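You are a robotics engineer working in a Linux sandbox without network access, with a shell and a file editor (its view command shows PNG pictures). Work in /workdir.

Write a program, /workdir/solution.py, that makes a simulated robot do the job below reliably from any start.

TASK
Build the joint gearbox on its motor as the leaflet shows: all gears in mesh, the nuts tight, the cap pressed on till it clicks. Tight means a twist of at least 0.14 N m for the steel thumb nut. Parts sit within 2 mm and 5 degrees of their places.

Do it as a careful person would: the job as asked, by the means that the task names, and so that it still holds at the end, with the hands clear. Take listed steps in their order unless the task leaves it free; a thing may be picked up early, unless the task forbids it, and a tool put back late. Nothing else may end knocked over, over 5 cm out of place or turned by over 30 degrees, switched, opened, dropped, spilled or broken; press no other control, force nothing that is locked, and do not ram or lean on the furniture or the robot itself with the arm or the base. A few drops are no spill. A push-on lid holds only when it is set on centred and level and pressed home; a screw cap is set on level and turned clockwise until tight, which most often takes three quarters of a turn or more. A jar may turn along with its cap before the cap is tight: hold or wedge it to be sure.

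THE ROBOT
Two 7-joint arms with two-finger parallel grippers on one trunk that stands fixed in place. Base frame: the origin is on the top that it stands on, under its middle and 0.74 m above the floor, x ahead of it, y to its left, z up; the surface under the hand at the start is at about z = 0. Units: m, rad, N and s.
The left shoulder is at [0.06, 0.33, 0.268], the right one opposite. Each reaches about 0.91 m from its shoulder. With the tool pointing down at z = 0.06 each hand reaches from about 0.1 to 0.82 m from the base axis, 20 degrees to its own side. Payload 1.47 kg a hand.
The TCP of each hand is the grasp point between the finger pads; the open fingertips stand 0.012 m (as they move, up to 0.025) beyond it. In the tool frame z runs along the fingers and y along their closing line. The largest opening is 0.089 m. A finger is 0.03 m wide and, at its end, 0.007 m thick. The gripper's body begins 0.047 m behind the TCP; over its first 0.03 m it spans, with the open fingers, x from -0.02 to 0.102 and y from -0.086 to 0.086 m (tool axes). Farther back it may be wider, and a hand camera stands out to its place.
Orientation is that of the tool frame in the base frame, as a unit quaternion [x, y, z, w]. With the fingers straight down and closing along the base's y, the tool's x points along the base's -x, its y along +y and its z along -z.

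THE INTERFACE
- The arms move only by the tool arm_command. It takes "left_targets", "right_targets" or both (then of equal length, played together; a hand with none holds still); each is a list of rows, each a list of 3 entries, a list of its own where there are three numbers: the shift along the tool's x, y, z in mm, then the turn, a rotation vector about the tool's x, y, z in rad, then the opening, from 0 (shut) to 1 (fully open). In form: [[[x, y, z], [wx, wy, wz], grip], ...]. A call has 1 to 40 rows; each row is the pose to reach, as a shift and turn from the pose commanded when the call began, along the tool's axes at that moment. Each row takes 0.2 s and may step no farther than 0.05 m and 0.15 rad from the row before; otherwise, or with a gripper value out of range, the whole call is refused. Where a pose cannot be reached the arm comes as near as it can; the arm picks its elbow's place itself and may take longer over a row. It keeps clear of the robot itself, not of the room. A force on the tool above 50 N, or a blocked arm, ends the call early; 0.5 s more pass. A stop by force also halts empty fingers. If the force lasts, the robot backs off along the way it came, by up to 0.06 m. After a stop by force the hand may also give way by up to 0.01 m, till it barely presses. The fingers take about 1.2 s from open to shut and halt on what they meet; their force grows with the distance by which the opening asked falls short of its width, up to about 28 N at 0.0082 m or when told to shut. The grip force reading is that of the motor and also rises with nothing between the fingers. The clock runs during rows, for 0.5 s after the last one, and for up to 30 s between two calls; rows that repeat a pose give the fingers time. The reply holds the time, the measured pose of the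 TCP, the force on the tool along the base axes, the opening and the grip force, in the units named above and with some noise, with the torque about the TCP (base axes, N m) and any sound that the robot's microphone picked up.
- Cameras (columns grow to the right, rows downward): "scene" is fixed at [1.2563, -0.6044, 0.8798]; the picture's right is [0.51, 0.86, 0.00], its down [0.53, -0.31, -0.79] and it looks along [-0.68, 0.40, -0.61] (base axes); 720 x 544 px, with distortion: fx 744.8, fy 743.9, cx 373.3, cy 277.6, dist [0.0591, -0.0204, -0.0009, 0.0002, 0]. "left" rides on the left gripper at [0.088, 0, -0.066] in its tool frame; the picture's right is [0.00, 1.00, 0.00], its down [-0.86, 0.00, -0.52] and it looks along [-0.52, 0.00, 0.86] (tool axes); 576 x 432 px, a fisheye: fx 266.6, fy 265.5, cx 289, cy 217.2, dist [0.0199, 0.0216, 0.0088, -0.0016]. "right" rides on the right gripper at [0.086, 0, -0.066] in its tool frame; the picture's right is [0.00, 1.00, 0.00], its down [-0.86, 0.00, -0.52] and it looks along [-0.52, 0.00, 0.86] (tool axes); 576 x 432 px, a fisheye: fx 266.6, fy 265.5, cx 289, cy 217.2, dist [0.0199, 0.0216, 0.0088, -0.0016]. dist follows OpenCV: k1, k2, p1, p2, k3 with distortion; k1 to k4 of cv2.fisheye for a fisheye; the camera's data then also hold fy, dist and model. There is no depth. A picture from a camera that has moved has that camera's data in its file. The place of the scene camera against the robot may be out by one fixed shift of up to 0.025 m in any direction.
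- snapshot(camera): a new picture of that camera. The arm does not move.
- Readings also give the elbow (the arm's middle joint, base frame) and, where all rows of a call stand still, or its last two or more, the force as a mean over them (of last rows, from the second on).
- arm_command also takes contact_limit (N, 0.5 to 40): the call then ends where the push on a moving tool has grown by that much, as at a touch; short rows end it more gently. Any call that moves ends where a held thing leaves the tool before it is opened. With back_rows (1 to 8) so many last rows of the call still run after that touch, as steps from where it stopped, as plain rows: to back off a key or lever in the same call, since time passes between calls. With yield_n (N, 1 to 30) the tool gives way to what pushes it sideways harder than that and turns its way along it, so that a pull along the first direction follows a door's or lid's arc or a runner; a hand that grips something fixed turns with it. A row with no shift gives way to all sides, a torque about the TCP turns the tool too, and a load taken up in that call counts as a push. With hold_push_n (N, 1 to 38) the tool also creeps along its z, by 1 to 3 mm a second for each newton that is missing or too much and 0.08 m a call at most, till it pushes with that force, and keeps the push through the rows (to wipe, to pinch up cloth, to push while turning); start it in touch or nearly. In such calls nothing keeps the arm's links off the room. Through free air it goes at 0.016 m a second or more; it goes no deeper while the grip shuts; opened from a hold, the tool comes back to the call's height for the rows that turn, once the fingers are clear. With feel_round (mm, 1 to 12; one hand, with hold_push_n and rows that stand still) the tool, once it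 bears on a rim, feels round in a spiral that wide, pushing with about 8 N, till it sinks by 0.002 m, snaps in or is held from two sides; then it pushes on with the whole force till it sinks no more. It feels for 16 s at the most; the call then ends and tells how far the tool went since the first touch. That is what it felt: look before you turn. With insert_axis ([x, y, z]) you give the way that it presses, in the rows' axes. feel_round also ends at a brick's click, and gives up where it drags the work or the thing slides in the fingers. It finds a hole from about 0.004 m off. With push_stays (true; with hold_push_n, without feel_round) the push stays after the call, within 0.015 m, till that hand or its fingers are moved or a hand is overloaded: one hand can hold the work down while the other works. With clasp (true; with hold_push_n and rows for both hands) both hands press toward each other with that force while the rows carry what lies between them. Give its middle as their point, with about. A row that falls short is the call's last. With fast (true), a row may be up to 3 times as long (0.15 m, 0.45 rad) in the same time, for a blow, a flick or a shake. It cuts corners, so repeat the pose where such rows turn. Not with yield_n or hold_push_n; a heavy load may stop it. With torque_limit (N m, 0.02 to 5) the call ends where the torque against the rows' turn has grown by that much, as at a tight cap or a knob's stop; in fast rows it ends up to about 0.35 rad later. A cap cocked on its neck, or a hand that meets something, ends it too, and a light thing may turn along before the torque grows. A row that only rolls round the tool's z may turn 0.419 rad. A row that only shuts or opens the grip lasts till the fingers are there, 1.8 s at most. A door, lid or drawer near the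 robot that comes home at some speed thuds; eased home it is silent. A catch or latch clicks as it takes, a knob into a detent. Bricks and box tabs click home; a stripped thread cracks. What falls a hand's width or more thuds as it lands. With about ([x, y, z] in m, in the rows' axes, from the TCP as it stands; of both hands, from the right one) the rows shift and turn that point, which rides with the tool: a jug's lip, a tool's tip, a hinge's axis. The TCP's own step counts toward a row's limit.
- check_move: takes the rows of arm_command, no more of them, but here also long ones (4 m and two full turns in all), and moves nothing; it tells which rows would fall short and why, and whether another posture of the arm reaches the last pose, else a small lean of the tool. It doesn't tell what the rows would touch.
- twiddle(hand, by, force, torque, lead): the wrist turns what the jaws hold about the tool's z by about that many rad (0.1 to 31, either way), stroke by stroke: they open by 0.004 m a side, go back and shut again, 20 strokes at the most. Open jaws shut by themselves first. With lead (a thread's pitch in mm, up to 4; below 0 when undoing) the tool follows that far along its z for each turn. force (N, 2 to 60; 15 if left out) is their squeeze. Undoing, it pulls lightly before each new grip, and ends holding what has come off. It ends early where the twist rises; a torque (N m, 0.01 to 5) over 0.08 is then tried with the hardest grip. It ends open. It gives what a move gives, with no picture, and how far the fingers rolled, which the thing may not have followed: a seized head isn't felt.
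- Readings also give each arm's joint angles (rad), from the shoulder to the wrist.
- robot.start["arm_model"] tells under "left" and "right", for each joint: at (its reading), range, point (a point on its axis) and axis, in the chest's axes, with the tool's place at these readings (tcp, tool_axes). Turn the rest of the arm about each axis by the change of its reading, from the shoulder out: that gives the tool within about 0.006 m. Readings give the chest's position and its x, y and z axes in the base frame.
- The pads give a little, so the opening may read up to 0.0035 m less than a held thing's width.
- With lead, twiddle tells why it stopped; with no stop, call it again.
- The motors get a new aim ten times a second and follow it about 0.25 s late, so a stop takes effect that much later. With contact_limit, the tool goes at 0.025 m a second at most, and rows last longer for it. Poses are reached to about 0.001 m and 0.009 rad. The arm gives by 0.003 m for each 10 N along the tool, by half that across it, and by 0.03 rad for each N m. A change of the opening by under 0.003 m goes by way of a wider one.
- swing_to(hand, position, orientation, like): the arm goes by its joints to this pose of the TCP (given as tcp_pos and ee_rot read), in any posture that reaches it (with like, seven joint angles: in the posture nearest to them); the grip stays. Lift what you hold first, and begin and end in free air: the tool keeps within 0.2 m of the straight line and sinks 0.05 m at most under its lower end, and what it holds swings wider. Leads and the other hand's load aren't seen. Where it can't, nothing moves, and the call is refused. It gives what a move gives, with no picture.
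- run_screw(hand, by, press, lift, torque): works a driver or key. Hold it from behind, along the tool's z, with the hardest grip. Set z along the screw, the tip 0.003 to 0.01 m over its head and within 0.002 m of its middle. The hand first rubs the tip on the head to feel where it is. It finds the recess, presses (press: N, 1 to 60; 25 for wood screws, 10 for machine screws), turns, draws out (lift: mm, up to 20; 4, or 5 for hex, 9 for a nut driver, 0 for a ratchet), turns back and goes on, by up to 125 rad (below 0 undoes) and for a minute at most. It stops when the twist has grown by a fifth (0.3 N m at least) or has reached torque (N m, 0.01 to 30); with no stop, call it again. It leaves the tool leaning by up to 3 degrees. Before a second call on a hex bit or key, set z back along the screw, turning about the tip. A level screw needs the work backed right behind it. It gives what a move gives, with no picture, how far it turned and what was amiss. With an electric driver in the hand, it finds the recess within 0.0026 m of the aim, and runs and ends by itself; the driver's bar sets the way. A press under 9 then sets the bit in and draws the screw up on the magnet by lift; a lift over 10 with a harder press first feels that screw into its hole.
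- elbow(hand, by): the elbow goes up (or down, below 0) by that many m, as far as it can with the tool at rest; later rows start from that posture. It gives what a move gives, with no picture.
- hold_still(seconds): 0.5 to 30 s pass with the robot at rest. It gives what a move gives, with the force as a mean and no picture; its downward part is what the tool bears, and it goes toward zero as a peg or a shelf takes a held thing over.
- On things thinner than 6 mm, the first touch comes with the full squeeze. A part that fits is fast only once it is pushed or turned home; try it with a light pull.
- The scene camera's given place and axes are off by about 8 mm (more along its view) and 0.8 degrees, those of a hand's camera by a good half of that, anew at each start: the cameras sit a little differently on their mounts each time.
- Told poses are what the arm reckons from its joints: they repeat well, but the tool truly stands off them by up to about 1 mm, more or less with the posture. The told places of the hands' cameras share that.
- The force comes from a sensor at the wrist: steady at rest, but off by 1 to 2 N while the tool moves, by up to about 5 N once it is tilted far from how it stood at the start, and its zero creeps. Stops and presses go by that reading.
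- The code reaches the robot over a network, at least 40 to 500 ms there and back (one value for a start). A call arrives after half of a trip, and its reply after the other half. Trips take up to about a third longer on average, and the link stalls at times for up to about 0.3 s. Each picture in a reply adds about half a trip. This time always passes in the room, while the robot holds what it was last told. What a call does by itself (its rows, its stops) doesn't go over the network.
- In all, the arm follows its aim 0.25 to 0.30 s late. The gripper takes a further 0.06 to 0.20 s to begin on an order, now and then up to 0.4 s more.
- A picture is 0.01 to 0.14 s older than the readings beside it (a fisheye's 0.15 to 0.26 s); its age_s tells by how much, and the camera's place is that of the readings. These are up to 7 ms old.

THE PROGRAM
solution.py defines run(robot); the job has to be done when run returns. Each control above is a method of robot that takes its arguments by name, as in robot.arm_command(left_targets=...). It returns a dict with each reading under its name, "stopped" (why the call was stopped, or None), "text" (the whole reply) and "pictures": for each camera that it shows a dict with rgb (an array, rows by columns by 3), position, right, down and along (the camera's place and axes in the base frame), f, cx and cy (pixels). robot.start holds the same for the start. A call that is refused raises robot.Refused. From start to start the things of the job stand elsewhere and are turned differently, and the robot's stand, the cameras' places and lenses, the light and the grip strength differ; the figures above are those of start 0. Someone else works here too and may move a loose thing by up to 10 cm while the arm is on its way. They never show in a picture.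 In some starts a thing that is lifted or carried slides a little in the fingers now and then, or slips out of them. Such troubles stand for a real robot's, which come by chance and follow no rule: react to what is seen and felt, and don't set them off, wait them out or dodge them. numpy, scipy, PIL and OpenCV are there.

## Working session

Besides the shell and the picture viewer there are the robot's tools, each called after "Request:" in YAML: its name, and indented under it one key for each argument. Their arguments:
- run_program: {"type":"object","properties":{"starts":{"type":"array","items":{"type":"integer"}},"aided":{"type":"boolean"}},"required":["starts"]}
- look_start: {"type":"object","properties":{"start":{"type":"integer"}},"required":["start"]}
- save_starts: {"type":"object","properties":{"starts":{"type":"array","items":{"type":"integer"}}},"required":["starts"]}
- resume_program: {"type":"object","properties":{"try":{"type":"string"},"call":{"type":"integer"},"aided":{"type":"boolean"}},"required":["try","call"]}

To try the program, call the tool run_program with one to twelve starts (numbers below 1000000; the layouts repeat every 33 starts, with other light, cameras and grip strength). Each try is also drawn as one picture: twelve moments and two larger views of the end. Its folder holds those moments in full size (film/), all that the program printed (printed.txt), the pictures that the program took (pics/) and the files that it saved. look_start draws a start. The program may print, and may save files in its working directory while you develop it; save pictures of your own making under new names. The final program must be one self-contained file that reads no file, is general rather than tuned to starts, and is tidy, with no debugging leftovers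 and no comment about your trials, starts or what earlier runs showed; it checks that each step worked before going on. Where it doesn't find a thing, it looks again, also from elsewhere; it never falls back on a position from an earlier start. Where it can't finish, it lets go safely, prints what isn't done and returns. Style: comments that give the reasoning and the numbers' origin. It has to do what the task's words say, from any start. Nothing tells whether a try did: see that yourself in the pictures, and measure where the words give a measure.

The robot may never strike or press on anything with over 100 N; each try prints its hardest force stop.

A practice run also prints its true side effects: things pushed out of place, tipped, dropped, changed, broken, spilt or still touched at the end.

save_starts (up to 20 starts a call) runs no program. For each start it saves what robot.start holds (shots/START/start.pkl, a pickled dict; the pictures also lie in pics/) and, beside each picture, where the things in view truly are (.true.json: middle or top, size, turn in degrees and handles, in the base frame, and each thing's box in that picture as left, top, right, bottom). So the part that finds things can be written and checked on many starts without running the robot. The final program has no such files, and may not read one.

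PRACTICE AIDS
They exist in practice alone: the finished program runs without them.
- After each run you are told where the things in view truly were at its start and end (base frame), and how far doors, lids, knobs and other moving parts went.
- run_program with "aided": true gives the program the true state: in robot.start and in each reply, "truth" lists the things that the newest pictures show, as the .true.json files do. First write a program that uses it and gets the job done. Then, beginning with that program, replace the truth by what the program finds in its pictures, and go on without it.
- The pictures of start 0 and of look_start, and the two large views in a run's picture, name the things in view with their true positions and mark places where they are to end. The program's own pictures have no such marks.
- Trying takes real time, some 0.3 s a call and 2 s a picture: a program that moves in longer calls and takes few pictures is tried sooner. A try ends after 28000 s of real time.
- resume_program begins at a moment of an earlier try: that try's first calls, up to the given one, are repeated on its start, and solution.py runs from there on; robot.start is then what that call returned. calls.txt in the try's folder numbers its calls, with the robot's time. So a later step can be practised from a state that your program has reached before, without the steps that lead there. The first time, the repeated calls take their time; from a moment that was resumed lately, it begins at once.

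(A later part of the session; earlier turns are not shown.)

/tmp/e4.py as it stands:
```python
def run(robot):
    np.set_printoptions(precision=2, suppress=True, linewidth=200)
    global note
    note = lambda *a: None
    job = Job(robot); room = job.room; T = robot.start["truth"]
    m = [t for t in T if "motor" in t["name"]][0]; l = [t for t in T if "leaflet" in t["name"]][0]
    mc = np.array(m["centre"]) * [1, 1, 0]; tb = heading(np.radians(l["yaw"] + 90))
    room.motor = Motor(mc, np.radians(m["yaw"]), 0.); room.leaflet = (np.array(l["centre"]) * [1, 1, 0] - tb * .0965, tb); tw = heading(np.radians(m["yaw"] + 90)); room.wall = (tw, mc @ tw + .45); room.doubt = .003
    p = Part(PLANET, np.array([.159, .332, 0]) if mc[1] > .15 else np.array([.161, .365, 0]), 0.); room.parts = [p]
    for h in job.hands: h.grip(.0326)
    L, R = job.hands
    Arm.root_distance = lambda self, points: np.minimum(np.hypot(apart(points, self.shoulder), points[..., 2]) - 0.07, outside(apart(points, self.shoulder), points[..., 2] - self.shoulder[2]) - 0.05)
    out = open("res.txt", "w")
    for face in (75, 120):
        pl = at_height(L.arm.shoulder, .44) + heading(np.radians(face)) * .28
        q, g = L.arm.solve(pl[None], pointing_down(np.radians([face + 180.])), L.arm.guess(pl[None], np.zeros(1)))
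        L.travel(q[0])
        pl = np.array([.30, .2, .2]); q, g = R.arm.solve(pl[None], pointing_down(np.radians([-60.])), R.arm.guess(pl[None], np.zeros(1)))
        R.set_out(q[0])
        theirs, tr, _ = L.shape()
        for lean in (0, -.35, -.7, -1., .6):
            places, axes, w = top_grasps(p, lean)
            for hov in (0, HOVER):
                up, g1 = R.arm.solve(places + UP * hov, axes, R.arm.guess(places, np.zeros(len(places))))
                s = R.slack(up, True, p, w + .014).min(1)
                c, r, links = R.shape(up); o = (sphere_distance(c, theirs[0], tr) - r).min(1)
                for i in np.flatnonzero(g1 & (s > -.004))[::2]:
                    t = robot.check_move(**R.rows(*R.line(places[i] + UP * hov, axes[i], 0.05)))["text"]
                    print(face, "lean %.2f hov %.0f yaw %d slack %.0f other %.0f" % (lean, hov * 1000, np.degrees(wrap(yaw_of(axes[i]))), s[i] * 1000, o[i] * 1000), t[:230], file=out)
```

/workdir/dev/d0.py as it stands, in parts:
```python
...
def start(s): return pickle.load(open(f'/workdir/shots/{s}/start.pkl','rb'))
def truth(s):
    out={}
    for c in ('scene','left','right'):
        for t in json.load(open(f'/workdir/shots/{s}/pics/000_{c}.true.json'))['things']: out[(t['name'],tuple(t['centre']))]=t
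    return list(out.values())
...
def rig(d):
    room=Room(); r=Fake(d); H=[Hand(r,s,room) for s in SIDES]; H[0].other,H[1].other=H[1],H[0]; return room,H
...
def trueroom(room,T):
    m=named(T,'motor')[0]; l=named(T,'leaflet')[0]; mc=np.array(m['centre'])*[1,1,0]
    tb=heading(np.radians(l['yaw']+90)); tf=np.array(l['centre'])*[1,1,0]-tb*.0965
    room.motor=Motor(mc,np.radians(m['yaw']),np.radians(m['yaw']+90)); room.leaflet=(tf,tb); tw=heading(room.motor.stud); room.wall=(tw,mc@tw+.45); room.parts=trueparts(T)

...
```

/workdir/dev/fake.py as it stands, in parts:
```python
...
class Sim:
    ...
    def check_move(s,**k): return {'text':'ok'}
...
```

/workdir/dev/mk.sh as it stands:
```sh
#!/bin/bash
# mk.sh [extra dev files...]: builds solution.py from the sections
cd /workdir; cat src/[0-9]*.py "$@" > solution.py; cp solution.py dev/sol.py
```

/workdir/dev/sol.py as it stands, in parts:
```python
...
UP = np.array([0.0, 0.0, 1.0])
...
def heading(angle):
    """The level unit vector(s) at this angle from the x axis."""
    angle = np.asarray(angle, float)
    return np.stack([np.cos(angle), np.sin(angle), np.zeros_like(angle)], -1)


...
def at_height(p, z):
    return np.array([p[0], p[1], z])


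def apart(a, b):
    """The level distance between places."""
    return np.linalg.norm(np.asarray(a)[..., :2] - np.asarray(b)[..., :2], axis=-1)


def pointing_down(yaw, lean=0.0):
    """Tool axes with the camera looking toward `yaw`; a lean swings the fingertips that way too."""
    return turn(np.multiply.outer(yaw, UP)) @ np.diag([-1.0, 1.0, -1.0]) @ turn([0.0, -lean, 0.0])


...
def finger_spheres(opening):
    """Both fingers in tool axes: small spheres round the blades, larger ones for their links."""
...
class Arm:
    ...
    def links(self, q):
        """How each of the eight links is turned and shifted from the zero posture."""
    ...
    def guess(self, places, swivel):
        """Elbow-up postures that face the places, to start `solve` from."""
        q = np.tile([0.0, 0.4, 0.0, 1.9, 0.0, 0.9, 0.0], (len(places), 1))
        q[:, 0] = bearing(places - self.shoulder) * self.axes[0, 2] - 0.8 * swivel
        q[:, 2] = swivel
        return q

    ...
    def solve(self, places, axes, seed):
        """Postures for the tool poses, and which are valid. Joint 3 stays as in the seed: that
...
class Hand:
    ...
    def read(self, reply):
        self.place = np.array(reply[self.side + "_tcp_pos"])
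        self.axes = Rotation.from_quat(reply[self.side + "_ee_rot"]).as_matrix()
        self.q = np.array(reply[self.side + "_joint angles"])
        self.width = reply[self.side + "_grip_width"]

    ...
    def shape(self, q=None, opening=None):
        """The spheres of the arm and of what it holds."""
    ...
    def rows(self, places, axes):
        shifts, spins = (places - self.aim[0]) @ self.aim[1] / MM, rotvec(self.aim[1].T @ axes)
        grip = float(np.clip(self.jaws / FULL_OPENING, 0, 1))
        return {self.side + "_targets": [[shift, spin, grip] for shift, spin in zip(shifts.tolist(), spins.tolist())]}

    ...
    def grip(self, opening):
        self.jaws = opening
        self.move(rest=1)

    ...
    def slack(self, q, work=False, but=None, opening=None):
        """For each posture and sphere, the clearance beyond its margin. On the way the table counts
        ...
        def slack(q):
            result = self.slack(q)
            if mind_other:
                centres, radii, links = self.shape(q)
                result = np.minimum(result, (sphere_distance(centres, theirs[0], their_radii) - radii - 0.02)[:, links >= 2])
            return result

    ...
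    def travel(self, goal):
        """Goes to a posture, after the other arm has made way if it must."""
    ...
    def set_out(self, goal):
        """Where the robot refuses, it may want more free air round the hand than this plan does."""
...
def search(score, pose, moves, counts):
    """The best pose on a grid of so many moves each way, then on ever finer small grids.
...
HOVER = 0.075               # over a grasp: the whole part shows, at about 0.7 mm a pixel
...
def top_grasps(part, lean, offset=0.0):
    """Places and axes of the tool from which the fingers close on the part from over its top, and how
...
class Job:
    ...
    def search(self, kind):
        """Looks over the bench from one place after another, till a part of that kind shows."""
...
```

```bash
cd /workdir; cat > dev/g14.py <<'E'
from d0 import *
sol.note=lambda *a:None
st=26; xy=(.159,.332)
d=start(st); room,H=rig(d); trueroom(room,truth(st)); room.doubt=.003
p=min(room.parts,key=lambda p:apart(p.place,xy)); p.angle=0.; room.parts=[p]
h=H[0]; print(h.arm.limits.T)
np.set_printoptions(precision=2)
for lean in (-.7,-.85,-1.):
    places,axes,w=top_grasps(p,lean)
    for i in (0,1):
      for sw in (0,.3,.6,.9,1.2,1.5,1.8,-.3,-.6,-.9,-1.2,-1.5,-1.8):
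        back=places[i]-axes[i][:,2]*HOVER
        up,g1=h.arm.solve(back[None],axes[i][None],h.arm.guess(back[None],np.full(1,sw)))
        lo,g2=h.arm.solve(places[i][None],axes[i][None],up)
        s1=h.slack(up,True,None,w+.014); s2=h.slack(lo,True,p,w+.014); links=h.shape()[2]; links=links[links>=2]
        print(lean,i*15,'sw',sw,up[0],g1[0],'%.0f'%(s1.min()*1000),lo[0],g2[0],'%.0f L%d'%(s2.min()*1000,links[s2.argmin()]))
E
cd dev; python g14.py
```

```text
[[-3.054 -2.025 -3.054 -0.052 -3.054 -1.658 -3.054]
 [ 3.054  2.059  3.054  3.159  3.054  3.107  3.054]]
-0.7 0 sw 0 [-0.01 -0.21  0.    2.71 -0.    1.34  3.14] False 56 [-0.01 -0.16  0.    2.91 -0.01  1.1   3.14] False 9 L7
-0.7 0 sw 0.3 [-0.3  -0.22  0.3   2.71  0.05  1.34  3.08] False 56 [-0.29 -0.17  0.3   2.91  0.05  1.1   3.09] False 9 L7
-0.7 0 sw 0.6 [-0.6  -0.25  0.6   2.71  0.1   1.35  3.02] False 50 [-0.57 -0.19  0.6   2.9   0.11  1.1   3.04] False 9 L7
-0.7 0 sw 0.9 [-0.89 -0.33  0.9   2.71  0.19  1.36  2.92] True 31 [-0.84 -0.25  0.9   2.9   0.2   1.12  2.96] False 9 L7
-0.7 0 sw 1.2 [-1.17 -0.54  1.2   2.69  0.36  1.43  2.73] True 16 [-1.09 -0.38  1.2   2.89  0.35  1.16  2.83] True 9 L7
-0.7 0 sw 1.5 [-1.44 -1.03  1.5   2.64  0.7   1.62  2.33] False 28 [-1.28 -0.8   1.5   2.85  0.7   1.38  2.49] True 9 L7
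-0.7 0 sw 1.8 [-1.84  0.8   1.8   2.67 -0.53  1.55 -2.54] True 10 [-1.97  0.5   1.8   2.88 -0.48  1.22 -2.72] True 9 L7
-0.7 0 sw -0.3 [ 0.29 -0.22 -0.3   2.71 -0.05  1.34 -3.09] False 56 [ 0.27 -0.17 -0.3   2.91 -0.06  1.1  -3.1 ] False 9 L7
-0.7 0 sw -0.6 [ 0.58 -0.25 -0.6   2.71 -0.11  1.35 -3.03] False 56 [ 0.55 -0.19 -0.6   2.9  -0.12  1.11 -3.05] False 9 L7
-0.7 0 sw -0.9 [ 0.87 -0.33 -0.9   2.71 -0.2   1.37 -2.93] True 55 [ 0.82 -0.25 -0.9   2.9  -0.21  1.12 -2.97] False 9 L7
-0.7 0 sw -1.2 [ 1.16 -0.54 -1.2   2.69 -0.37  1.43 -2.74] True 54 [ 1.07 -0.38 -1.2   2.89 -0.36  1.16 -2.83] True 9 L7
-0.7 0 sw -1.5 [ 1.43 -1.02 -1.5   2.64 -0.71  1.62 -2.35] False 44 [ 1.27 -0.8  -1.5   2.85 -0.71  1.38 -2.5 ] True 9 L7
-0.7 0 sw -1.8 [ 1.83  0.8  -1.8   2.67  0.53  1.54  2.53] True 54 [ 1.95  0.51 -1.8   2.88  0.47  1.21  2.71] True 9 L7
-0.7 15 sw 0 [-0.18 -0.22  0.    2.72  0.05  1.34 -3.09] False 55 [-0.16 -0.17  0.    2.91  0.07  1.1  -3.1 ] False 9 L7
-0.7 15 sw 0.3 [-0.48 -0.23  0.3   2.72  0.1   1.35  3.13] False 55 [-0.44 -0.18  0.3   2.91  0.13  1.1   3.14] False 9 L7
-0.7 15 sw 0.6 [-0.77 -0.26  0.6   2.71  0.16  1.36  3.07] False 42 [-0.72 -0.2   0.6   2.91  0.19  1.11  3.08] False 9 L7
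-0.7 15 sw 0.9 [-1.06 -0.34  0.9   2.71  0.25  1.38  2.97] False 25 [-0.99 -0.26  0.9   2.9   0.28  1.13  3.01] False 9 L7
-0.7 15 sw 1.2 [-1.35 -0.55  1.2   2.69  0.42  1.46  2.78] True 11 [-1.25 -0.39  1.2   2.89  0.43  1.18  2.87] True 9 L7
-0.7 15 sw 1.5 [-1.62 -0.95  1.5   2.64  0.71  1.6   2.44] False 30 [-1.45 -0.84  1.5   2.85  0.77  1.44  2.54] True 9 L7
-0.7 15 sw 1.8 [-2.03  0.81  1.8   2.68 -0.5   1.51 -2.47] True 14 [-2.13  0.52  1.8   2.89 -0.43  1.19 -2.66] True 9 L7
-0.7 15 sw -0.3 [ 0.11 -0.23 -0.3   2.72  0.    1.34 -3.04] False 55 [ 0.12 -0.18 -0.3   2.91  0.02  1.1  -3.05] False 9 L7
-0.7 15 sw -0.6 [ 0.4  -0.26 -0.6   2.72 -0.06  1.34 -2.97] False 55 [ 0.4  -0.2  -0.6   2.91 -0.05  1.1  -2.99] False 9 L7
-0.7 15 sw -0.9 [ 0.69 -0.34 -0.9   2.72 -0.15  1.35 -2.87] True 55 [ 0.66 -0.26 -0.9   2.91 -0.14  1.1  -2.91] True 9 L7
-0.7 15 sw -1.2 [ 0.98 -0.55 -1.2   2.7  -0.33  1.41 -2.67] True 54 [ 0.91 -0.39 -1.2   2.9  -0.3   1.14 -2.77] True 9 L7
-0.7 15 sw -1.5 [ 1.25 -1.14 -1.5   2.64 -0.72  1.65 -2.22] False 45 [ 1.09 -0.8  -1.5   2.87 -0.66  1.33 -2.44] True 9 L7
-0.7 15 sw -1.8 [ 1.64  0.83 -1.8   2.67  0.58  1.59  2.57] True 53 [ 1.79  0.52 -1.8   2.88  0.55  1.25  2.76] True 9 L7
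-0.85 0 sw 0 [-0.01  0.01  0.    2.57 -0.    1.41  3.14] False 57 [-0.01  0.03  0.    2.78 -0.01  1.18  3.14] False 23 L8
-0.85 0 sw 0.3 [-0.31  0.01  0.3   2.57 -0.01  1.41  3.14] False 57 [-0.31  0.03  0.3   2.78 -0.02  1.19 -3.14] False 23 L8
-0.85 0 sw 0.6 [-0.61  0.01  0.6   2.57 -0.01  1.41 -3.14] False 57 [-0.61  0.04  0.6   2.78 -0.03  1.19 -3.13] False 23 L8
-0.85 0 sw 0.9 [-0.91  0.02  0.9   2.57 -0.02  1.41 -3.13] False 55 [-0.92  0.05  0.9   2.78 -0.04  1.19 -3.11] False 23 L8
-0.85 0 sw 1.2 [-1.21  0.03  1.2   2.57 -0.03  1.41 -3.12] False 40 [-1.23  0.08  1.2   2.78 -0.08  1.19 -3.07] False 23 L8
-0.85 0 sw 1.5 [-1.52  0.19  1.5   2.57 -0.14  1.42 -2.99] False 33 [-1.57  0.21  1.5   2.78 -0.2   1.21 -2.96] False 23 L8
-0.85 0 sw 1.8 [-1.8  -0.05  1.8   2.57  0.03  1.41  3.1 ] False 35 [-1.77 -0.14  1.8   2.78  0.13  1.19  3.01] False 23 L8
-0.85 0 sw -0.3 [ 0.29  0.01 -0.3   2.57 -0.    1.41  3.14] False 57 [ 0.29  0.03 -0.3   2.78  0.    1.18  3.13] False 23 L8
-0.85 0 sw -0.6 [ 0.59  0.01 -0.6   2.57  0.    1.41  3.13] False 57 [ 0.6   0.03 -0.6   2.78  0.01  1.19  3.12] False 23 L8
-0.85 0 sw -0.9 [ 0.89  0.02 -0.9   2.57  0.01  1.41  3.13] False 57 [ 0.9   0.05 -0.9   2.78  0.03  1.19  3.11] False 23 L8
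-0.85 0 sw -1.2 [ 1.2   0.03 -1.2   2.57  0.02  1.41  3.11] False 57 [ 1.21  0.08 -1.2   2.78  0.07  1.19  3.07] False 23 L8
-0.85 0 sw -1.5 [ 1.5   0.19 -1.5   2.57  0.13  1.42  2.99] False 57 [ 1.55  0.21 -1.5   2.78  0.19  1.21  2.95] False 23 L8
-0.85 0 sw -1.8 [ 1.79 -0.05 -1.8   2.57 -0.04  1.41 -3.1 ] False 57 [ 1.75 -0.14 -1.8   2.78 -0.14  1.19 -3.02] False 23 L8
-0.85 15 sw 0 [-0.19  0.01  0.    2.58  0.05  1.41 -3.1 ] False 57 [-0.17  0.02  0.    2.78  0.07  1.18 -3.11] False 19 L8
-0.85 15 sw 0.3 [-0.49  0.01  0.3   2.58  0.05  1.41 -3.1 ] False 57 [-0.48  0.03  0.3   2.78  0.06  1.18 -3.1 ] False 19 L8
-0.85 15 sw 0.6 [-0.79  0.01  0.6   2.58  0.05  1.41 -3.1 ] False 57 [-0.78  0.03  0.6   2.78  0.05  1.18 -3.1 ] False 19 L8
-0.85 15 sw 0.9 [-1.09  0.01  0.9   2.58  0.05  1.41 -3.1 ] False 50 [-1.08  0.04  0.9   2.78  0.04  1.18 -3.08] False 19 L8
-0.85 15 sw 1.2 [-1.39  0.02  1.2   2.58  0.04  1.4  -3.09] False 36 [-1.39  0.07  1.2   2.78  0.01  1.18 -3.05] False 19 L8
-0.85 15 sw 1.5 [-1.7   0.09  1.5   2.58 -0.01  1.4  -3.03] False 32 [-1.74  0.21  1.5   2.79 -0.13  1.19 -2.92] False 19 L8
-0.85 15 sw 1.8 [-1.99 -0.03  1.8   2.58  0.07  1.41 -3.13] False 37 [-1.94 -0.12  1.8   2.78  0.18  1.2   3.07] False 19 L8
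-0.85 15 sw -0.3 [ 0.11  0.01 -0.3   2.58  0.05  1.41 -3.11] False 57 [ 0.13  0.03 -0.3   2.78  0.08  1.18 -3.12] False 19 L8
-0.85 15 sw -0.6 [ 0.41  0.01 -0.6   2.58  0.06  1.41 -3.11] False 57 [ 0.43  0.03 -0.6   2.78  0.09  1.18 -3.13] False 19 L8
-0.85 15 sw -0.9 [ 0.71  0.01 -0.9   2.58  0.06  1.41 -3.11] False 57 [ 0.73  0.04 -0.9   2.78  0.1   1.18 -3.14] False 19 L8
-0.85 15 sw -1.2 [ 1.01  0.02 -1.2   2.58  0.06  1.41 -3.12] False 57 [ 1.04  0.07 -1.2   2.78  0.13  1.19  3.11] False 19 L8
-0.85 15 sw -1.5 [ 1.31  0.09 -1.5   2.58  0.12  1.41  3.1 ] False 57 [ 1.38  0.2  -1.5   2.79  0.26  1.22  3.  ] False 18 L8
-0.85 15 sw -1.8 [ 1.61 -0.03 -1.8   2.58  0.03  1.4  -3.08] False 57 [ 1.59 -0.11 -1.8   2.78 -0.04  1.18 -3.01] False 19 L8
-1.0 0 sw 0 [-0.01  0.22  0.    2.43 -0.    1.49  3.14] False 44 [-0.01  0.21  0.    2.65 -0.01  1.28  3.14] False 20 L7
-1.0 0 sw 0.3 [-0.31  0.23  0.3   2.43 -0.05  1.49 -3.09] False 44 [-0.32  0.22  0.3   2.65 -0.06  1.29 -3.09] False 20 L7
-1.0 0 sw 0.6 [-0.61  0.26  0.6   2.43 -0.1   1.5  -3.02] False 44 [-0.64  0.25  0.6   2.65 -0.13  1.29 -3.02] False 20 L7
-1.0 0 sw 0.9 [-0.92  0.35  0.9   2.43 -0.19  1.52 -2.92] True 44 [-0.97  0.35  0.9   2.64 -0.24  1.32 -2.91] True 20 L7
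-1.0 0 sw 1.2 [-1.22  0.61  1.2   2.41 -0.36  1.59 -2.7 ] True 44 [-1.35  0.69  1.2   2.62 -0.51  1.45 -2.61] True 20 L7
-1.0 0 sw 1.5 [-1.72 -2.11  1.5   2.25  0.84  2.46  1.66] False -14 [-1.72 -3.42  1.5   2.29 -0.64  2.99 -0.9 ] False -105 L4
-1.0 0 sw 1.8 [-1.8  -0.93  1.8   2.39  0.53  1.72  2.45] True 44 [-1.58 -1.4   1.8   2.55  0.84  1.89  2.14] True 20 L7
-1.0 0 sw -0.3 [ 0.3   0.23 -0.3   2.43  0.04  1.49  3.08] False 44 [ 0.31  0.22 -0.3   2.65  0.05  1.29  3.08] False 20 L7
-1.0 0 sw -0.6 [ 0.6   0.26 -0.6   2.43  0.09  1.5   3.02] False 44 [ 0.63  0.25 -0.6   2.65  0.12  1.29  3.01] False 20 L7
-1.0 0 sw -0.9 [ 0.9   0.35 -0.9   2.43  0.18  1.51  2.92] True 44 [ 0.96  0.35 -0.9   2.65  0.22  1.31  2.9 ] True 20 L7
-1.0 0 sw -1.2 [ 1.21  0.61 -1.2   2.41  0.35  1.59  2.7 ] True 44 [ 1.33  0.69 -1.2   2.62  0.5   1.44  2.6 ] True 20 L7
-1.0 0 sw -1.5 [ 1.71 -2.11 -1.5   2.25 -0.85  2.47 -1.67] False -4 [ 1.71 -3.41 -1.5   2.28  0.64  2.99  0.89] False -82 L3
-1.0 0 sw -1.8 [ 1.79 -0.93 -1.8   2.39 -0.54  1.73 -2.46] True 44 [ 1.57 -1.39 -1.8   2.55 -0.84  1.89 -2.16] True 20 L7
-1.0 15 sw 0 [-0.2   0.21  0.    2.44  0.05  1.49 -3.11] False 55 [-0.18  0.2   0.    2.66  0.07  1.28 -3.12] False 20 L7
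-1.0 15 sw 0.3 [-0.5   0.22  0.3   2.44  0.01  1.49 -3.06] False 55 [-0.5   0.21  0.3   2.66  0.01  1.28 -3.06] False 20 L7
-1.0 15 sw 0.6 [-0.81  0.26  0.6   2.44 -0.04  1.49 -2.99] False 55 [-0.82  0.25  0.6   2.66 -0.05  1.28 -2.99] False 20 L7
-1.0 15 sw 0.9 [-1.11  0.34  0.9   2.44 -0.13  1.5  -2.9 ] True 55 [-1.15  0.34  0.9   2.66 -0.16  1.29 -2.88] True 20 L7
-1.0 15 sw 1.2 [-1.42  0.6   1.2   2.43 -0.31  1.56 -2.67] True 55 [-1.53  0.68  1.2   2.63 -0.45  1.41 -2.58] True 20 L7
-1.0 15 sw 1.5 [-1.65  1.62  1.5   2.33 -0.76  2.07 -1.96] True 55 [-1.92  2.97  1.5   2.27 -0.6   3.   -0.75] False -105 L4
-1.0 15 sw 1.8 [-1.99 -0.91  1.8   2.39  0.56  1.75  2.51] True 55 [-1.78 -1.32  1.8   2.55  0.85  1.89  2.24] True 20 L7
-1.0 15 sw -0.3 [ 0.1   0.22 -0.3   2.44  0.1   1.49  3.12] False 55 [ 0.13  0.21 -0.3   2.66  0.12  1.29  3.11] False 20 L7
-1.0 15 sw -0.6 [ 0.41  0.26 -0.6   2.44  0.15  1.5   3.05] False 55 [ 0.45  0.25 -0.6   2.65  0.19  1.3   3.04] False 20 L7
-1.0 15 sw -0.9 [ 0.71  0.34 -0.9   2.43  0.23  1.52  2.96] False 55 [ 0.78  0.34 -0.9   2.65  0.29  1.33  2.93] True 20 L7
-1.0 15 sw -1.2 [ 1.01  0.59 -1.2   2.42  0.4   1.61  2.74] True 55 [ 1.15  0.67 -1.2   2.62  0.54  1.47  2.65] True 20 L7
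-1.0 15 sw -1.5 [ 1.5  -2.16 -1.5   2.26 -0.85  2.45 -1.6 ] False -15 [ 1.51 -3.51 -1.5   2.3   0.67  2.98  1.03] False -76 L3
-1.0 15 sw -1.8 [ 1.58 -0.93 -1.8   2.4  -0.5   1.69 -2.42] True 55 [ 1.35 -1.5  -1.8   2.55 -0.85  1.9  -2.04] True 20 L7
```

```bash
cd /workdir; python - <<'E'
s=open('/tmp/e4.py').read()
s=s[:s.index('    out = open')]+'''    import pickle, re
    res = []; room.parts = []
    pl = at_height(L.arm.shoulder, .44) + heading(np.radians(120)) * .28
    q, g = L.arm.solve(pl[None], pointing_down(np.radians([300.])), L.arm.guess(pl[None], np.zeros(1)))
    L.travel(q[0])
    b = np.radians(-55); u = heading(b); c = at_height(L.arm.shoulder, 0)
    for lean, rel in [(0, 0), (0, 90), (0, 180), (-.35, 0), (-.7, 0), (-.7, 30), (-.7, 60), (-.85, 0), (-1, 0), (-1, 15), (-1, 30), (-1, 60), (-1, 90), (.3, 180), (.6, 180), (.6, 150), (.6, 120)]:
        A = pointing_down(b + np.radians(rel), lean); P = c + u * .2 + UP * .12
        q, g = R.arm.solve(P[None], A[None], R.arm.guess(P[None], np.zeros(1)))
        if not g[0]: print("skip", lean, rel); continue
        try: R.set_out(q[0])
        except Trouble as e: print("no way", lean, rel, str(e)[-60:]); continue
        for op in (.0326, .0888):
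            R.grip(op)
            for z in (.02, .04, .07):
                rad = np.r_[.19, .15 - .002 * np.arange(39)]
                places = c + np.outer(rad, u) + UP * z
                t = robot.check_move(**R.rows(places, np.repeat(A[None], 40, 0)))["text"]
                m = re.search(r"\\(row (\\d+): ([^;]*); short by ([\\d.]+) m and ([\\d.]+)", t)
                res.append((lean, rel, op, z, m and rad[int(m[1]) - 1], m and m[2], m and m[3], m and m[4], A, u, c))
    pickle.dump(res, open("res.pkl", "wb"))
'''
open('/tmp/e5.py','w').write(s)
E
dev/mk.sh /tmp/e5.py
```

```text
(no output)
```

Request:
run_program:
  starts: [26]
  aided: true

```text
start 26: the program ran to its end; ended at 119 s after 158 calls; force stops 0; side effects: none; picture: runs/034_start26/film.png
truly, at the start (base frame, m): ring gear middle [0.359, 0.391, 0.009], turned -172.0 degrees; planet gear middle [0.159, 0.332, 0.012], turned 31.0 degrees; planet gear middle [0.187, 0.204, 0.012], turned -26.0 degrees; planet gear middle [0.203, 0.11, 0.012], turned 88.0 degrees; sun gear middle [0.202, 0.466, 0.012], turned -58.0 degrees; carrier plate middle [0.333, -0.054, 0.017], turned -74.0 degrees; steel thumb nut middle [0.113, 0.118, 0.007], turned 168.0 degrees; steel thumb nut middle [0.424, 0.041, 0.007], turned -22.0 degrees; steel thumb nut middle [0.205, -0.2, 0.007], turned 32.0 degrees; shaft cap middle [0.269, 0.046, 0.011], turned 151.0 degrees; gearbox leaflet middle [0.608, 0.117, 0.133], turned -85.0 degrees; joint motor middle [0.33, 0.17, 0.047], turned -90.0 degrees; round wooden block middle [0.326, -0.056, 0.007], turned -176.0 degrees
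truly, at the end (base frame, m): ring gear middle [0.359, 0.391, 0.009], turned -172.0 degrees; planet gear middle [0.159, 0.332, 0.012], turned 31.0 degrees; planet gear middle [0.187, 0.204, 0.012], turned -26.0 degrees; planet gear middle [0.203, 0.11, 0.012], turned 88.0 degrees; sun gear middle [0.202, 0.466, 0.012], turned -58.0 degrees; carrier plate middle [0.333, -0.054, 0.017], turned -74.0 degrees; steel thumb nut middle [0.113, 0.118, 0.007], turned 168.0 degrees; steel thumb nut middle [0.424, 0.041, 0.007], turned -22.0 degrees; shaft cap middle [0.269, 0.046, 0.011], turned 151.0 degrees; joint motor middle [0.33, 0.17, 0.047], turned -90.0 degrees; round wooden block middle [0.326, -0.056, 0.007], turned -176.0 degrees; gearbox leaflet middle [0.608, 0.117, 0.133], turned -85.0 degrees
```

```bash
cd /workdir; cat runs/034_start26/printed.txt; dev/mk.sh; cat > dev/g15.py <<'E'
from d0 import *
d=start(26); room,H=rig(d)
for lean,rel,op,z,r,why,a,b,A,u,c in pickle.load(open('/workdir/runs/034_start26/res.pkl','rb')):
    if r is None: print(lean,rel,op,z,None); continue
    S=np.r_[H[0].arm.hand,finger_spheres(op)]; P=c+u*r+UP*z+S[:,:3]@A.T; g=apart(P,c)-S[:,3]; i=g.argmin()
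    print('%.2f %3d op %2.0f z %.0f r %.0f'%(lean,rel,op*1000,z*1000,r*1000),why[-12:],a,b,'nearest %.0f'%(g[i]*1000),(S[i]*1000).round(),'at z %.0f'%(P[i,2]*1000))
E
cd dev; python g15.py
```

```text
0.00   0 op 33 z 20 r 150 robot's body 0.026 0.0 nearest 40 [ 88.   0. -70.  22.] at z 90
0.00   0 op 33 z 40 r 150 robot's body 0.024 0.0 nearest 40 [ 88.   0. -70.  22.] at z 110
0.00   0 op 33 z 70 r 150 robot's body 0.024 0.0 nearest 40 [ 88.   0. -70.  22.] at z 140
0.00   0 op 89 z 20 r 150 robot's body 0.026 0.0 nearest 40 [ 88.   0. -70.  22.] at z 90
0.00   0 op 89 z 40 r 150 robot's body 0.024 0.0 nearest 40 [ 88.   0. -70.  22.] at z 110
0.00   0 op 89 z 70 r 150 robot's body 0.024 0.0 nearest 40 [ 88.   0. -70.  22.] at z 140
0.00  90 op 33 z 20 r 140 robot's body 0.004 0.0 nearest 71 [  0.  50. -47.  19.] at z 67
0.00  90 op 33 z 40 r 144 he other arm 0.003 0.0 nearest 75 [  0.  50. -47.  19.] at z 87
0.00  90 op 33 z 70 r 150 he other arm 0.011 0.0 nearest 81 [  0.  50. -47.  19.] at z 117
0.00  90 op 89 z 20 r 150 robot's body 0.014 0.0 nearest 67 [  0.  64. -60.  19.] at z 80
0.00  90 op 89 z 40 r 150 robot's body 0.004 0.0 nearest 67 [  0.  64. -60.  19.] at z 100
0.00  90 op 89 z 70 r 150 he other arm 0.011 0.0 nearest 67 [  0.  64. -60.  19.] at z 130
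0.00 180 op 33 z 20 r 120 he other arm 0.004 0.0 nearest 54 [ -42.    0. -105.   24.] at z 125
0.00 180 op 33 z 40 r 144 he other arm 0.003 0.0 nearest 78 [ -42.    0. -105.   24.] at z 145
0.00 180 op 33 z 70 r 150 he other arm 0.011 0.0 nearest 84 [ -42.    0. -105.   24.] at z 175
0.00 180 op 89 z 20 r 120 he other arm 0.004 0.0 nearest 54 [ -42.    0. -105.   24.] at z 125
0.00 180 op 89 z 40 r 144 he other arm 0.003 0.0 nearest 78 [ -42.    0. -105.   24.] at z 145
0.00 180 op 89 z 70 r 150 he other arm 0.011 0.0 nearest 84 [ -42.    0. -105.   24.] at z 175
-0.35   0 op 33 z 20 r 134 robot's body 0.004 0.0 nearest 53 [ 88.   0. -70.  22.] at z 116
-0.35   0 op 33 z 40 r 134 robot's body 0.004 0.0 nearest 53 [ 88.   0. -70.  22.] at z 136
-0.35   0 op 33 z 70 r 138 he other arm 0.004 0.0 nearest 57 [ 88.   0. -70.  22.] at z 166
-0.35   0 op 89 z 20 r 134 robot's body 0.004 0.0 nearest 53 [ 88.   0. -70.  22.] at z 116
-0.35   0 op 89 z 40 r 134 robot's body 0.004 0.0 nearest 53 [ 88.   0. -70.  22.] at z 136
-0.35   0 op 89 z 70 r 138 he other arm 0.004 0.0 nearest 57 [ 88.   0. -70.  22.] at z 166
-0.70   0 op 33 z 20 r 92 robot's body 0.005 0.0 nearest 48 [ 88.   0. -70.  22.] at z 130
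-0.70   0 op 33 z 40 r 98 robot's body 0.004 0.0 nearest 54 [ 88.   0. -70.  22.] at z 150
-0.70   0 op 33 z 70 r 100 robot's body 0.004 0.0 nearest 56 [ 88.   0. -70.  22.] at z 180
-0.70   0 op 89 z 20 r 92 robot's body 0.005 0.0 nearest 48 [ 88.   0. -70.  22.] at z 130
-0.70   0 op 89 z 40 r 92 robot's body 0.005 0.0 nearest 48 [ 88.   0. -70.  22.] at z 150
-0.70   0 op 89 z 70 r 96 he other arm 0.003 0.0 nearest 52 [ 88.   0. -70.  22.] at z 180
-0.70  30 op 33 z 20 r 92 robot's body 0.004 0.0 nearest 52 [ 88.   0. -70.  22.] at z 130
-0.70  30 op 33 z 40 r 106 robot's body 0.004 0.0 nearest 65 [ 88.   0. -70.  22.] at z 150
-0.70  30 op 33 z 70 r 108 robot's body 0.003 0.0 nearest 67 [ 88.   0. -70.  22.] at z 180
-0.70  30 op 89 z 20 r 100 robot's body 0.004 0.0 nearest 60 [ 88.   0. -70.  22.] at z 130
-0.70  30 op 89 z 40 r 112 robot's body 0.004 0.0 nearest 71 [ 88.   0. -70.  22.] at z 150
-0.70  30 op 89 z 70 r 112 robot's body 0.004 0.0 nearest 71 [ 88.   0. -70.  22.] at z 180
-0.70  60 op 33 z 20 r 106 robot's body 0.004 0.0 nearest 74 [  0.  50. -47.  19.] at z 56
-0.70  60 op 33 z 40 r 106 robot's body 0.004 0.0 nearest 74 [  0.  50. -47.  19.] at z 76
-0.70  60 op 33 z 70 r 106 robot's body 0.004 0.0 nearest 74 [  0.  50. -47.  19.] at z 106
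-0.70  60 op 89 z 20 r 122 robot's body 0.003 0.0 nearest 71 [12. 48.  9.  4.] at z 21
-0.70  60 op 89 z 40 r 128 robot's body 0.003 0.0 nearest 77 [12. 48.  9.  4.] at z 41
-0.70  60 op 89 z 70 r 128 robot's body 0.003 0.0 nearest 77 [12. 48.  9.  4.] at z 71
-0.85   0 op 33 z 20 r 80 robot's body 0.005 0.0 nearest 53 [ 88.   0. -70.  22.] at z 132
-0.85   0 op 33 z 40 r 102 robot's body 0.004 0.0 nearest 75 [ 88.   0. -70.  22.] at z 152
-0.85   0 op 33 z 70 r 102 robot's body 0.003 0.0 nearest 75 [ 88.   0. -70.  22.] at z 182
-0.85   0 op 89 z 20 r 76 robot's body 0.004 0.0 nearest 49 [ 88.   0. -70.  22.] at z 132
-0.85   0 op 89 z 40 r 84 robot's body 0.004 0.0 nearest 57 [ 88.   0. -70.  22.] at z 152
-0.85   0 op 89 z 70 r 84 robot's body 0.004 0.0 nearest 57 [ 88.   0. -70.  22.] at z 182
-1.00   0 op 33 z 20 r 80 robot's body 0.004 0.0 nearest 56 [ 12. -20.  22.   4.] at z 18
-1.00   0 op 33 z 40 r 102 robot's body 0.004 0.0 nearest 77 [ 12. -20.  22.   4.] at z 38
-1.00   0 op 33 z 70 r 102 robot's body 0.004 0.0 nearest 77 [ 12. -20.  22.   4.] at z 68
-1 0 0.0888 0.02 None
-1.00   0 op 89 z 40 r 84 robot's body 0.003 0.0 nearest 73 [ 88.   0. -70.  22.] at z 152
-1.00   0 op 89 z 70 r 84 robot's body 0.003 0.0 nearest 73 [ 88.   0. -70.  22.] at z 182
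-1.00  15 op 33 z 20 r 86 robot's body 0.003 0.0 nearest 55 [12. 20. 22.  4.] at z 18
-1.00  15 op 33 z 40 r 106 robot's body 0.005 0.0 nearest 75 [12. 20. 22.  4.] at z 38
-1.00  15 op 33 z 70 r 106 robot's body 0.005 0.0 nearest 75 [12. 20. 22.  4.] at z 68
-1.00  15 op 89 z 20 r 86 robot's body 0.004 0.0 nearest 70 [12. 48.  9.  4.] at z 25
-1.00  15 op 89 z 40 r 98 robot's body 0.003 0.0 nearest 80 [12. 48.  9.  4.] at z 45
-1.00  15 op 89 z 70 r 98 robot's body 0.004 0.0 nearest 80 [12. 48.  9.  4.] at z 75
-1.00  30 op 33 z 20 r 90 robot's body 0.005 0.0 nearest 56 [12. 20. 22.  4.] at z 18
-1.00  30 op 33 z 40 r 108 robot's body 0.005 0.0 nearest 74 [12. 20. 22.  4.] at z 38
-1.00  30 op 33 z 70 r 108 robot's body 0.005 0.0 nearest 74 [12. 20. 22.  4.] at z 68
-1.00  30 op 89 z 20 r 100 robot's body 0.003 0.0 nearest 69 [12. 48.  9.  4.] at z 25
-1.00  30 op 89 z 40 r 112 robot's body 0.003 0.0 nearest 80 [12. 48.  9.  4.] at z 45
-1.00  30 op 89 z 70 r 110 robot's body 0.005 0.0 nearest 78 [12. 48.  9.  4.] at z 75
-1.00  60 op 33 z 20 r 96 robot's body 0.005 0.0 nearest 64 [12. 20. 22.  4.] at z 18
-1.00  60 op 33 z 40 r 106 robot's body 0.004 0.0 nearest 74 [12. 20. 22.  4.] at z 38
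-1.00  60 op 33 z 70 r 106 robot's body 0.004 0.0 nearest 74 [12. 20. 22.  4.] at z 68
-1.00  60 op 89 z 20 r 120 robot's body 0.005 0.0 nearest 69 [12. 48.  9.  4.] at z 25
-1.00  60 op 89 z 40 r 126 robot's body 0.005 0.0 nearest 75 [12. 48.  9.  4.] at z 45
-1.00  60 op 89 z 70 r 126 robot's body 0.004 0.0 nearest 75 [12. 48.  9.  4.] at z 75
-1.00  90 op 33 z 20 r 150 is stretched 0.01 0.0 nearest 88 [  0.  50. -47.  19.] at z 45
-1.00  90 op 33 z 40 r 150 is stretched 0.007 0.0 nearest 88 [  0.  50. -47.  19.] at z 65
-1.00  90 op 33 z 70 r 150 is stretched 0.005 0.0 nearest 88 [  0.  50. -47.  19.] at z 95
-1.00  90 op 89 z 20 r 150 is stretched 0.01 0.0 nearest 80 [  0.  60. -39.  16.] at z 41
-1.00  90 op 89 z 40 r 150 is stretched 0.007 0.0 nearest 80 [  0.  60. -39.  16.] at z 61
-1.00  90 op 89 z 70 r 150 is stretched 0.005 0.0 nearest 80 [  0.  60. -39.  16.] at z 91
0.30 180 op 33 z 20 r 90 robot's body 0.004 0.0 nearest 51 [-42.   0. -85.  24.] at z 114
0.30 180 op 33 z 40 r 90 robot's body 0.005 0.0 nearest 51 [-42.   0. -85.  24.] at z 134
0.30 180 op 33 z 70 r 94 robot's body 0.004 0.0 nearest 55 [-42.   0. -85.  24.] at z 164
0.30 180 op 89 z 20 r 90 robot's body 0.004 0.0 nearest 51 [-42.   0. -85.  24.] at z 114
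0.30 180 op 89 z 40 r 90 robot's body 0.004 0.0 nearest 51 [-42.   0. -85.  24.] at z 134
0.30 180 op 89 z 70 r 90 robot's body 0.004 0.0 nearest 51 [-42.   0. -85.  24.] at z 164
0.60 180 op 33 z 20 r 82 robot's body 0.004 0.0 nearest 60 [-12. -20.  22.   4.] at z 9
0.60 180 op 33 z 40 r 96 robot's body 0.003 0.0 nearest 73 [-12. -20.  22.   4.] at z 29
0.60 180 op 33 z 70 r 100 robot's body 0.003 0.0 nearest 77 [-12. -20.  22.   4.] at z 59
0.60 180 op 89 z 20 r 74 robot's body 0.004 0.0 nearest 63 [-42.   0. -85.  24.] at z 114
0.60 180 op 89 z 40 r 84 robot's body 0.005 0.0 nearest 73 [-42.   0. -85.  24.] at z 134
0.60 180 op 89 z 70 r 84 robot's body 0.005 0.0 nearest 73 [-42.   0. -85.  24.] at z 164
0.60 150 op 33 z 20 r 84 robot's body 0.005 0.0 nearest 52 [-12.  20.  22.   4.] at z 9
0.60 150 op 33 z 40 r 100 robot's body 0.003 0.0 nearest 68 [-12.  20.  22.   4.] at z 29
0.60 150 op 33 z 70 r 104 robot's body 0.004 0.0 nearest 72 [-12.  20.  22.   4.] at z 59
0.60 150 op 89 z 20 r 82 robot's body 0.005 0.0 nearest 53 [-12.  48.   9.   4.] at z 19
0.60 150 op 89 z 40 r 96 robot's body 0.005 0.0 nearest 65 [-12.  48.   9.   4.] at z 39
0.60 150 op 89 z 70 r 96 robot's body 0.004 0.0 nearest 65 [-12.  48.   9.   4.] at z 69
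0.60 120 op 33 z 20 r 96 robot's body 0.003 0.0 nearest 63 [  0.  50. -47.  19.] at z 59
0.60 120 op 33 z 40 r 104 robot's body 0.004 0.0 nearest 69 [  0.  50. -47.  19.] at z 79
0.60 120 op 33 z 70 r 106 robot's body 0.004 0.0 nearest 71 [  0.  50. -47.  19.] at z 109
0.60 120 op 89 z 20 r 114 robot's body 0.004 0.0 nearest 63 [-12.  48.   9.   4.] at z 19
0.60 120 op 89 z 40 r 122 robot's body 0.005 0.0 nearest 71 [-12.  48.   9.   4.] at z 39
0.60 120 op 89 z 70 r 122 robot's body 0.005 0.0 nearest 71 [-12.  48.   9.   4.] at z 69
```

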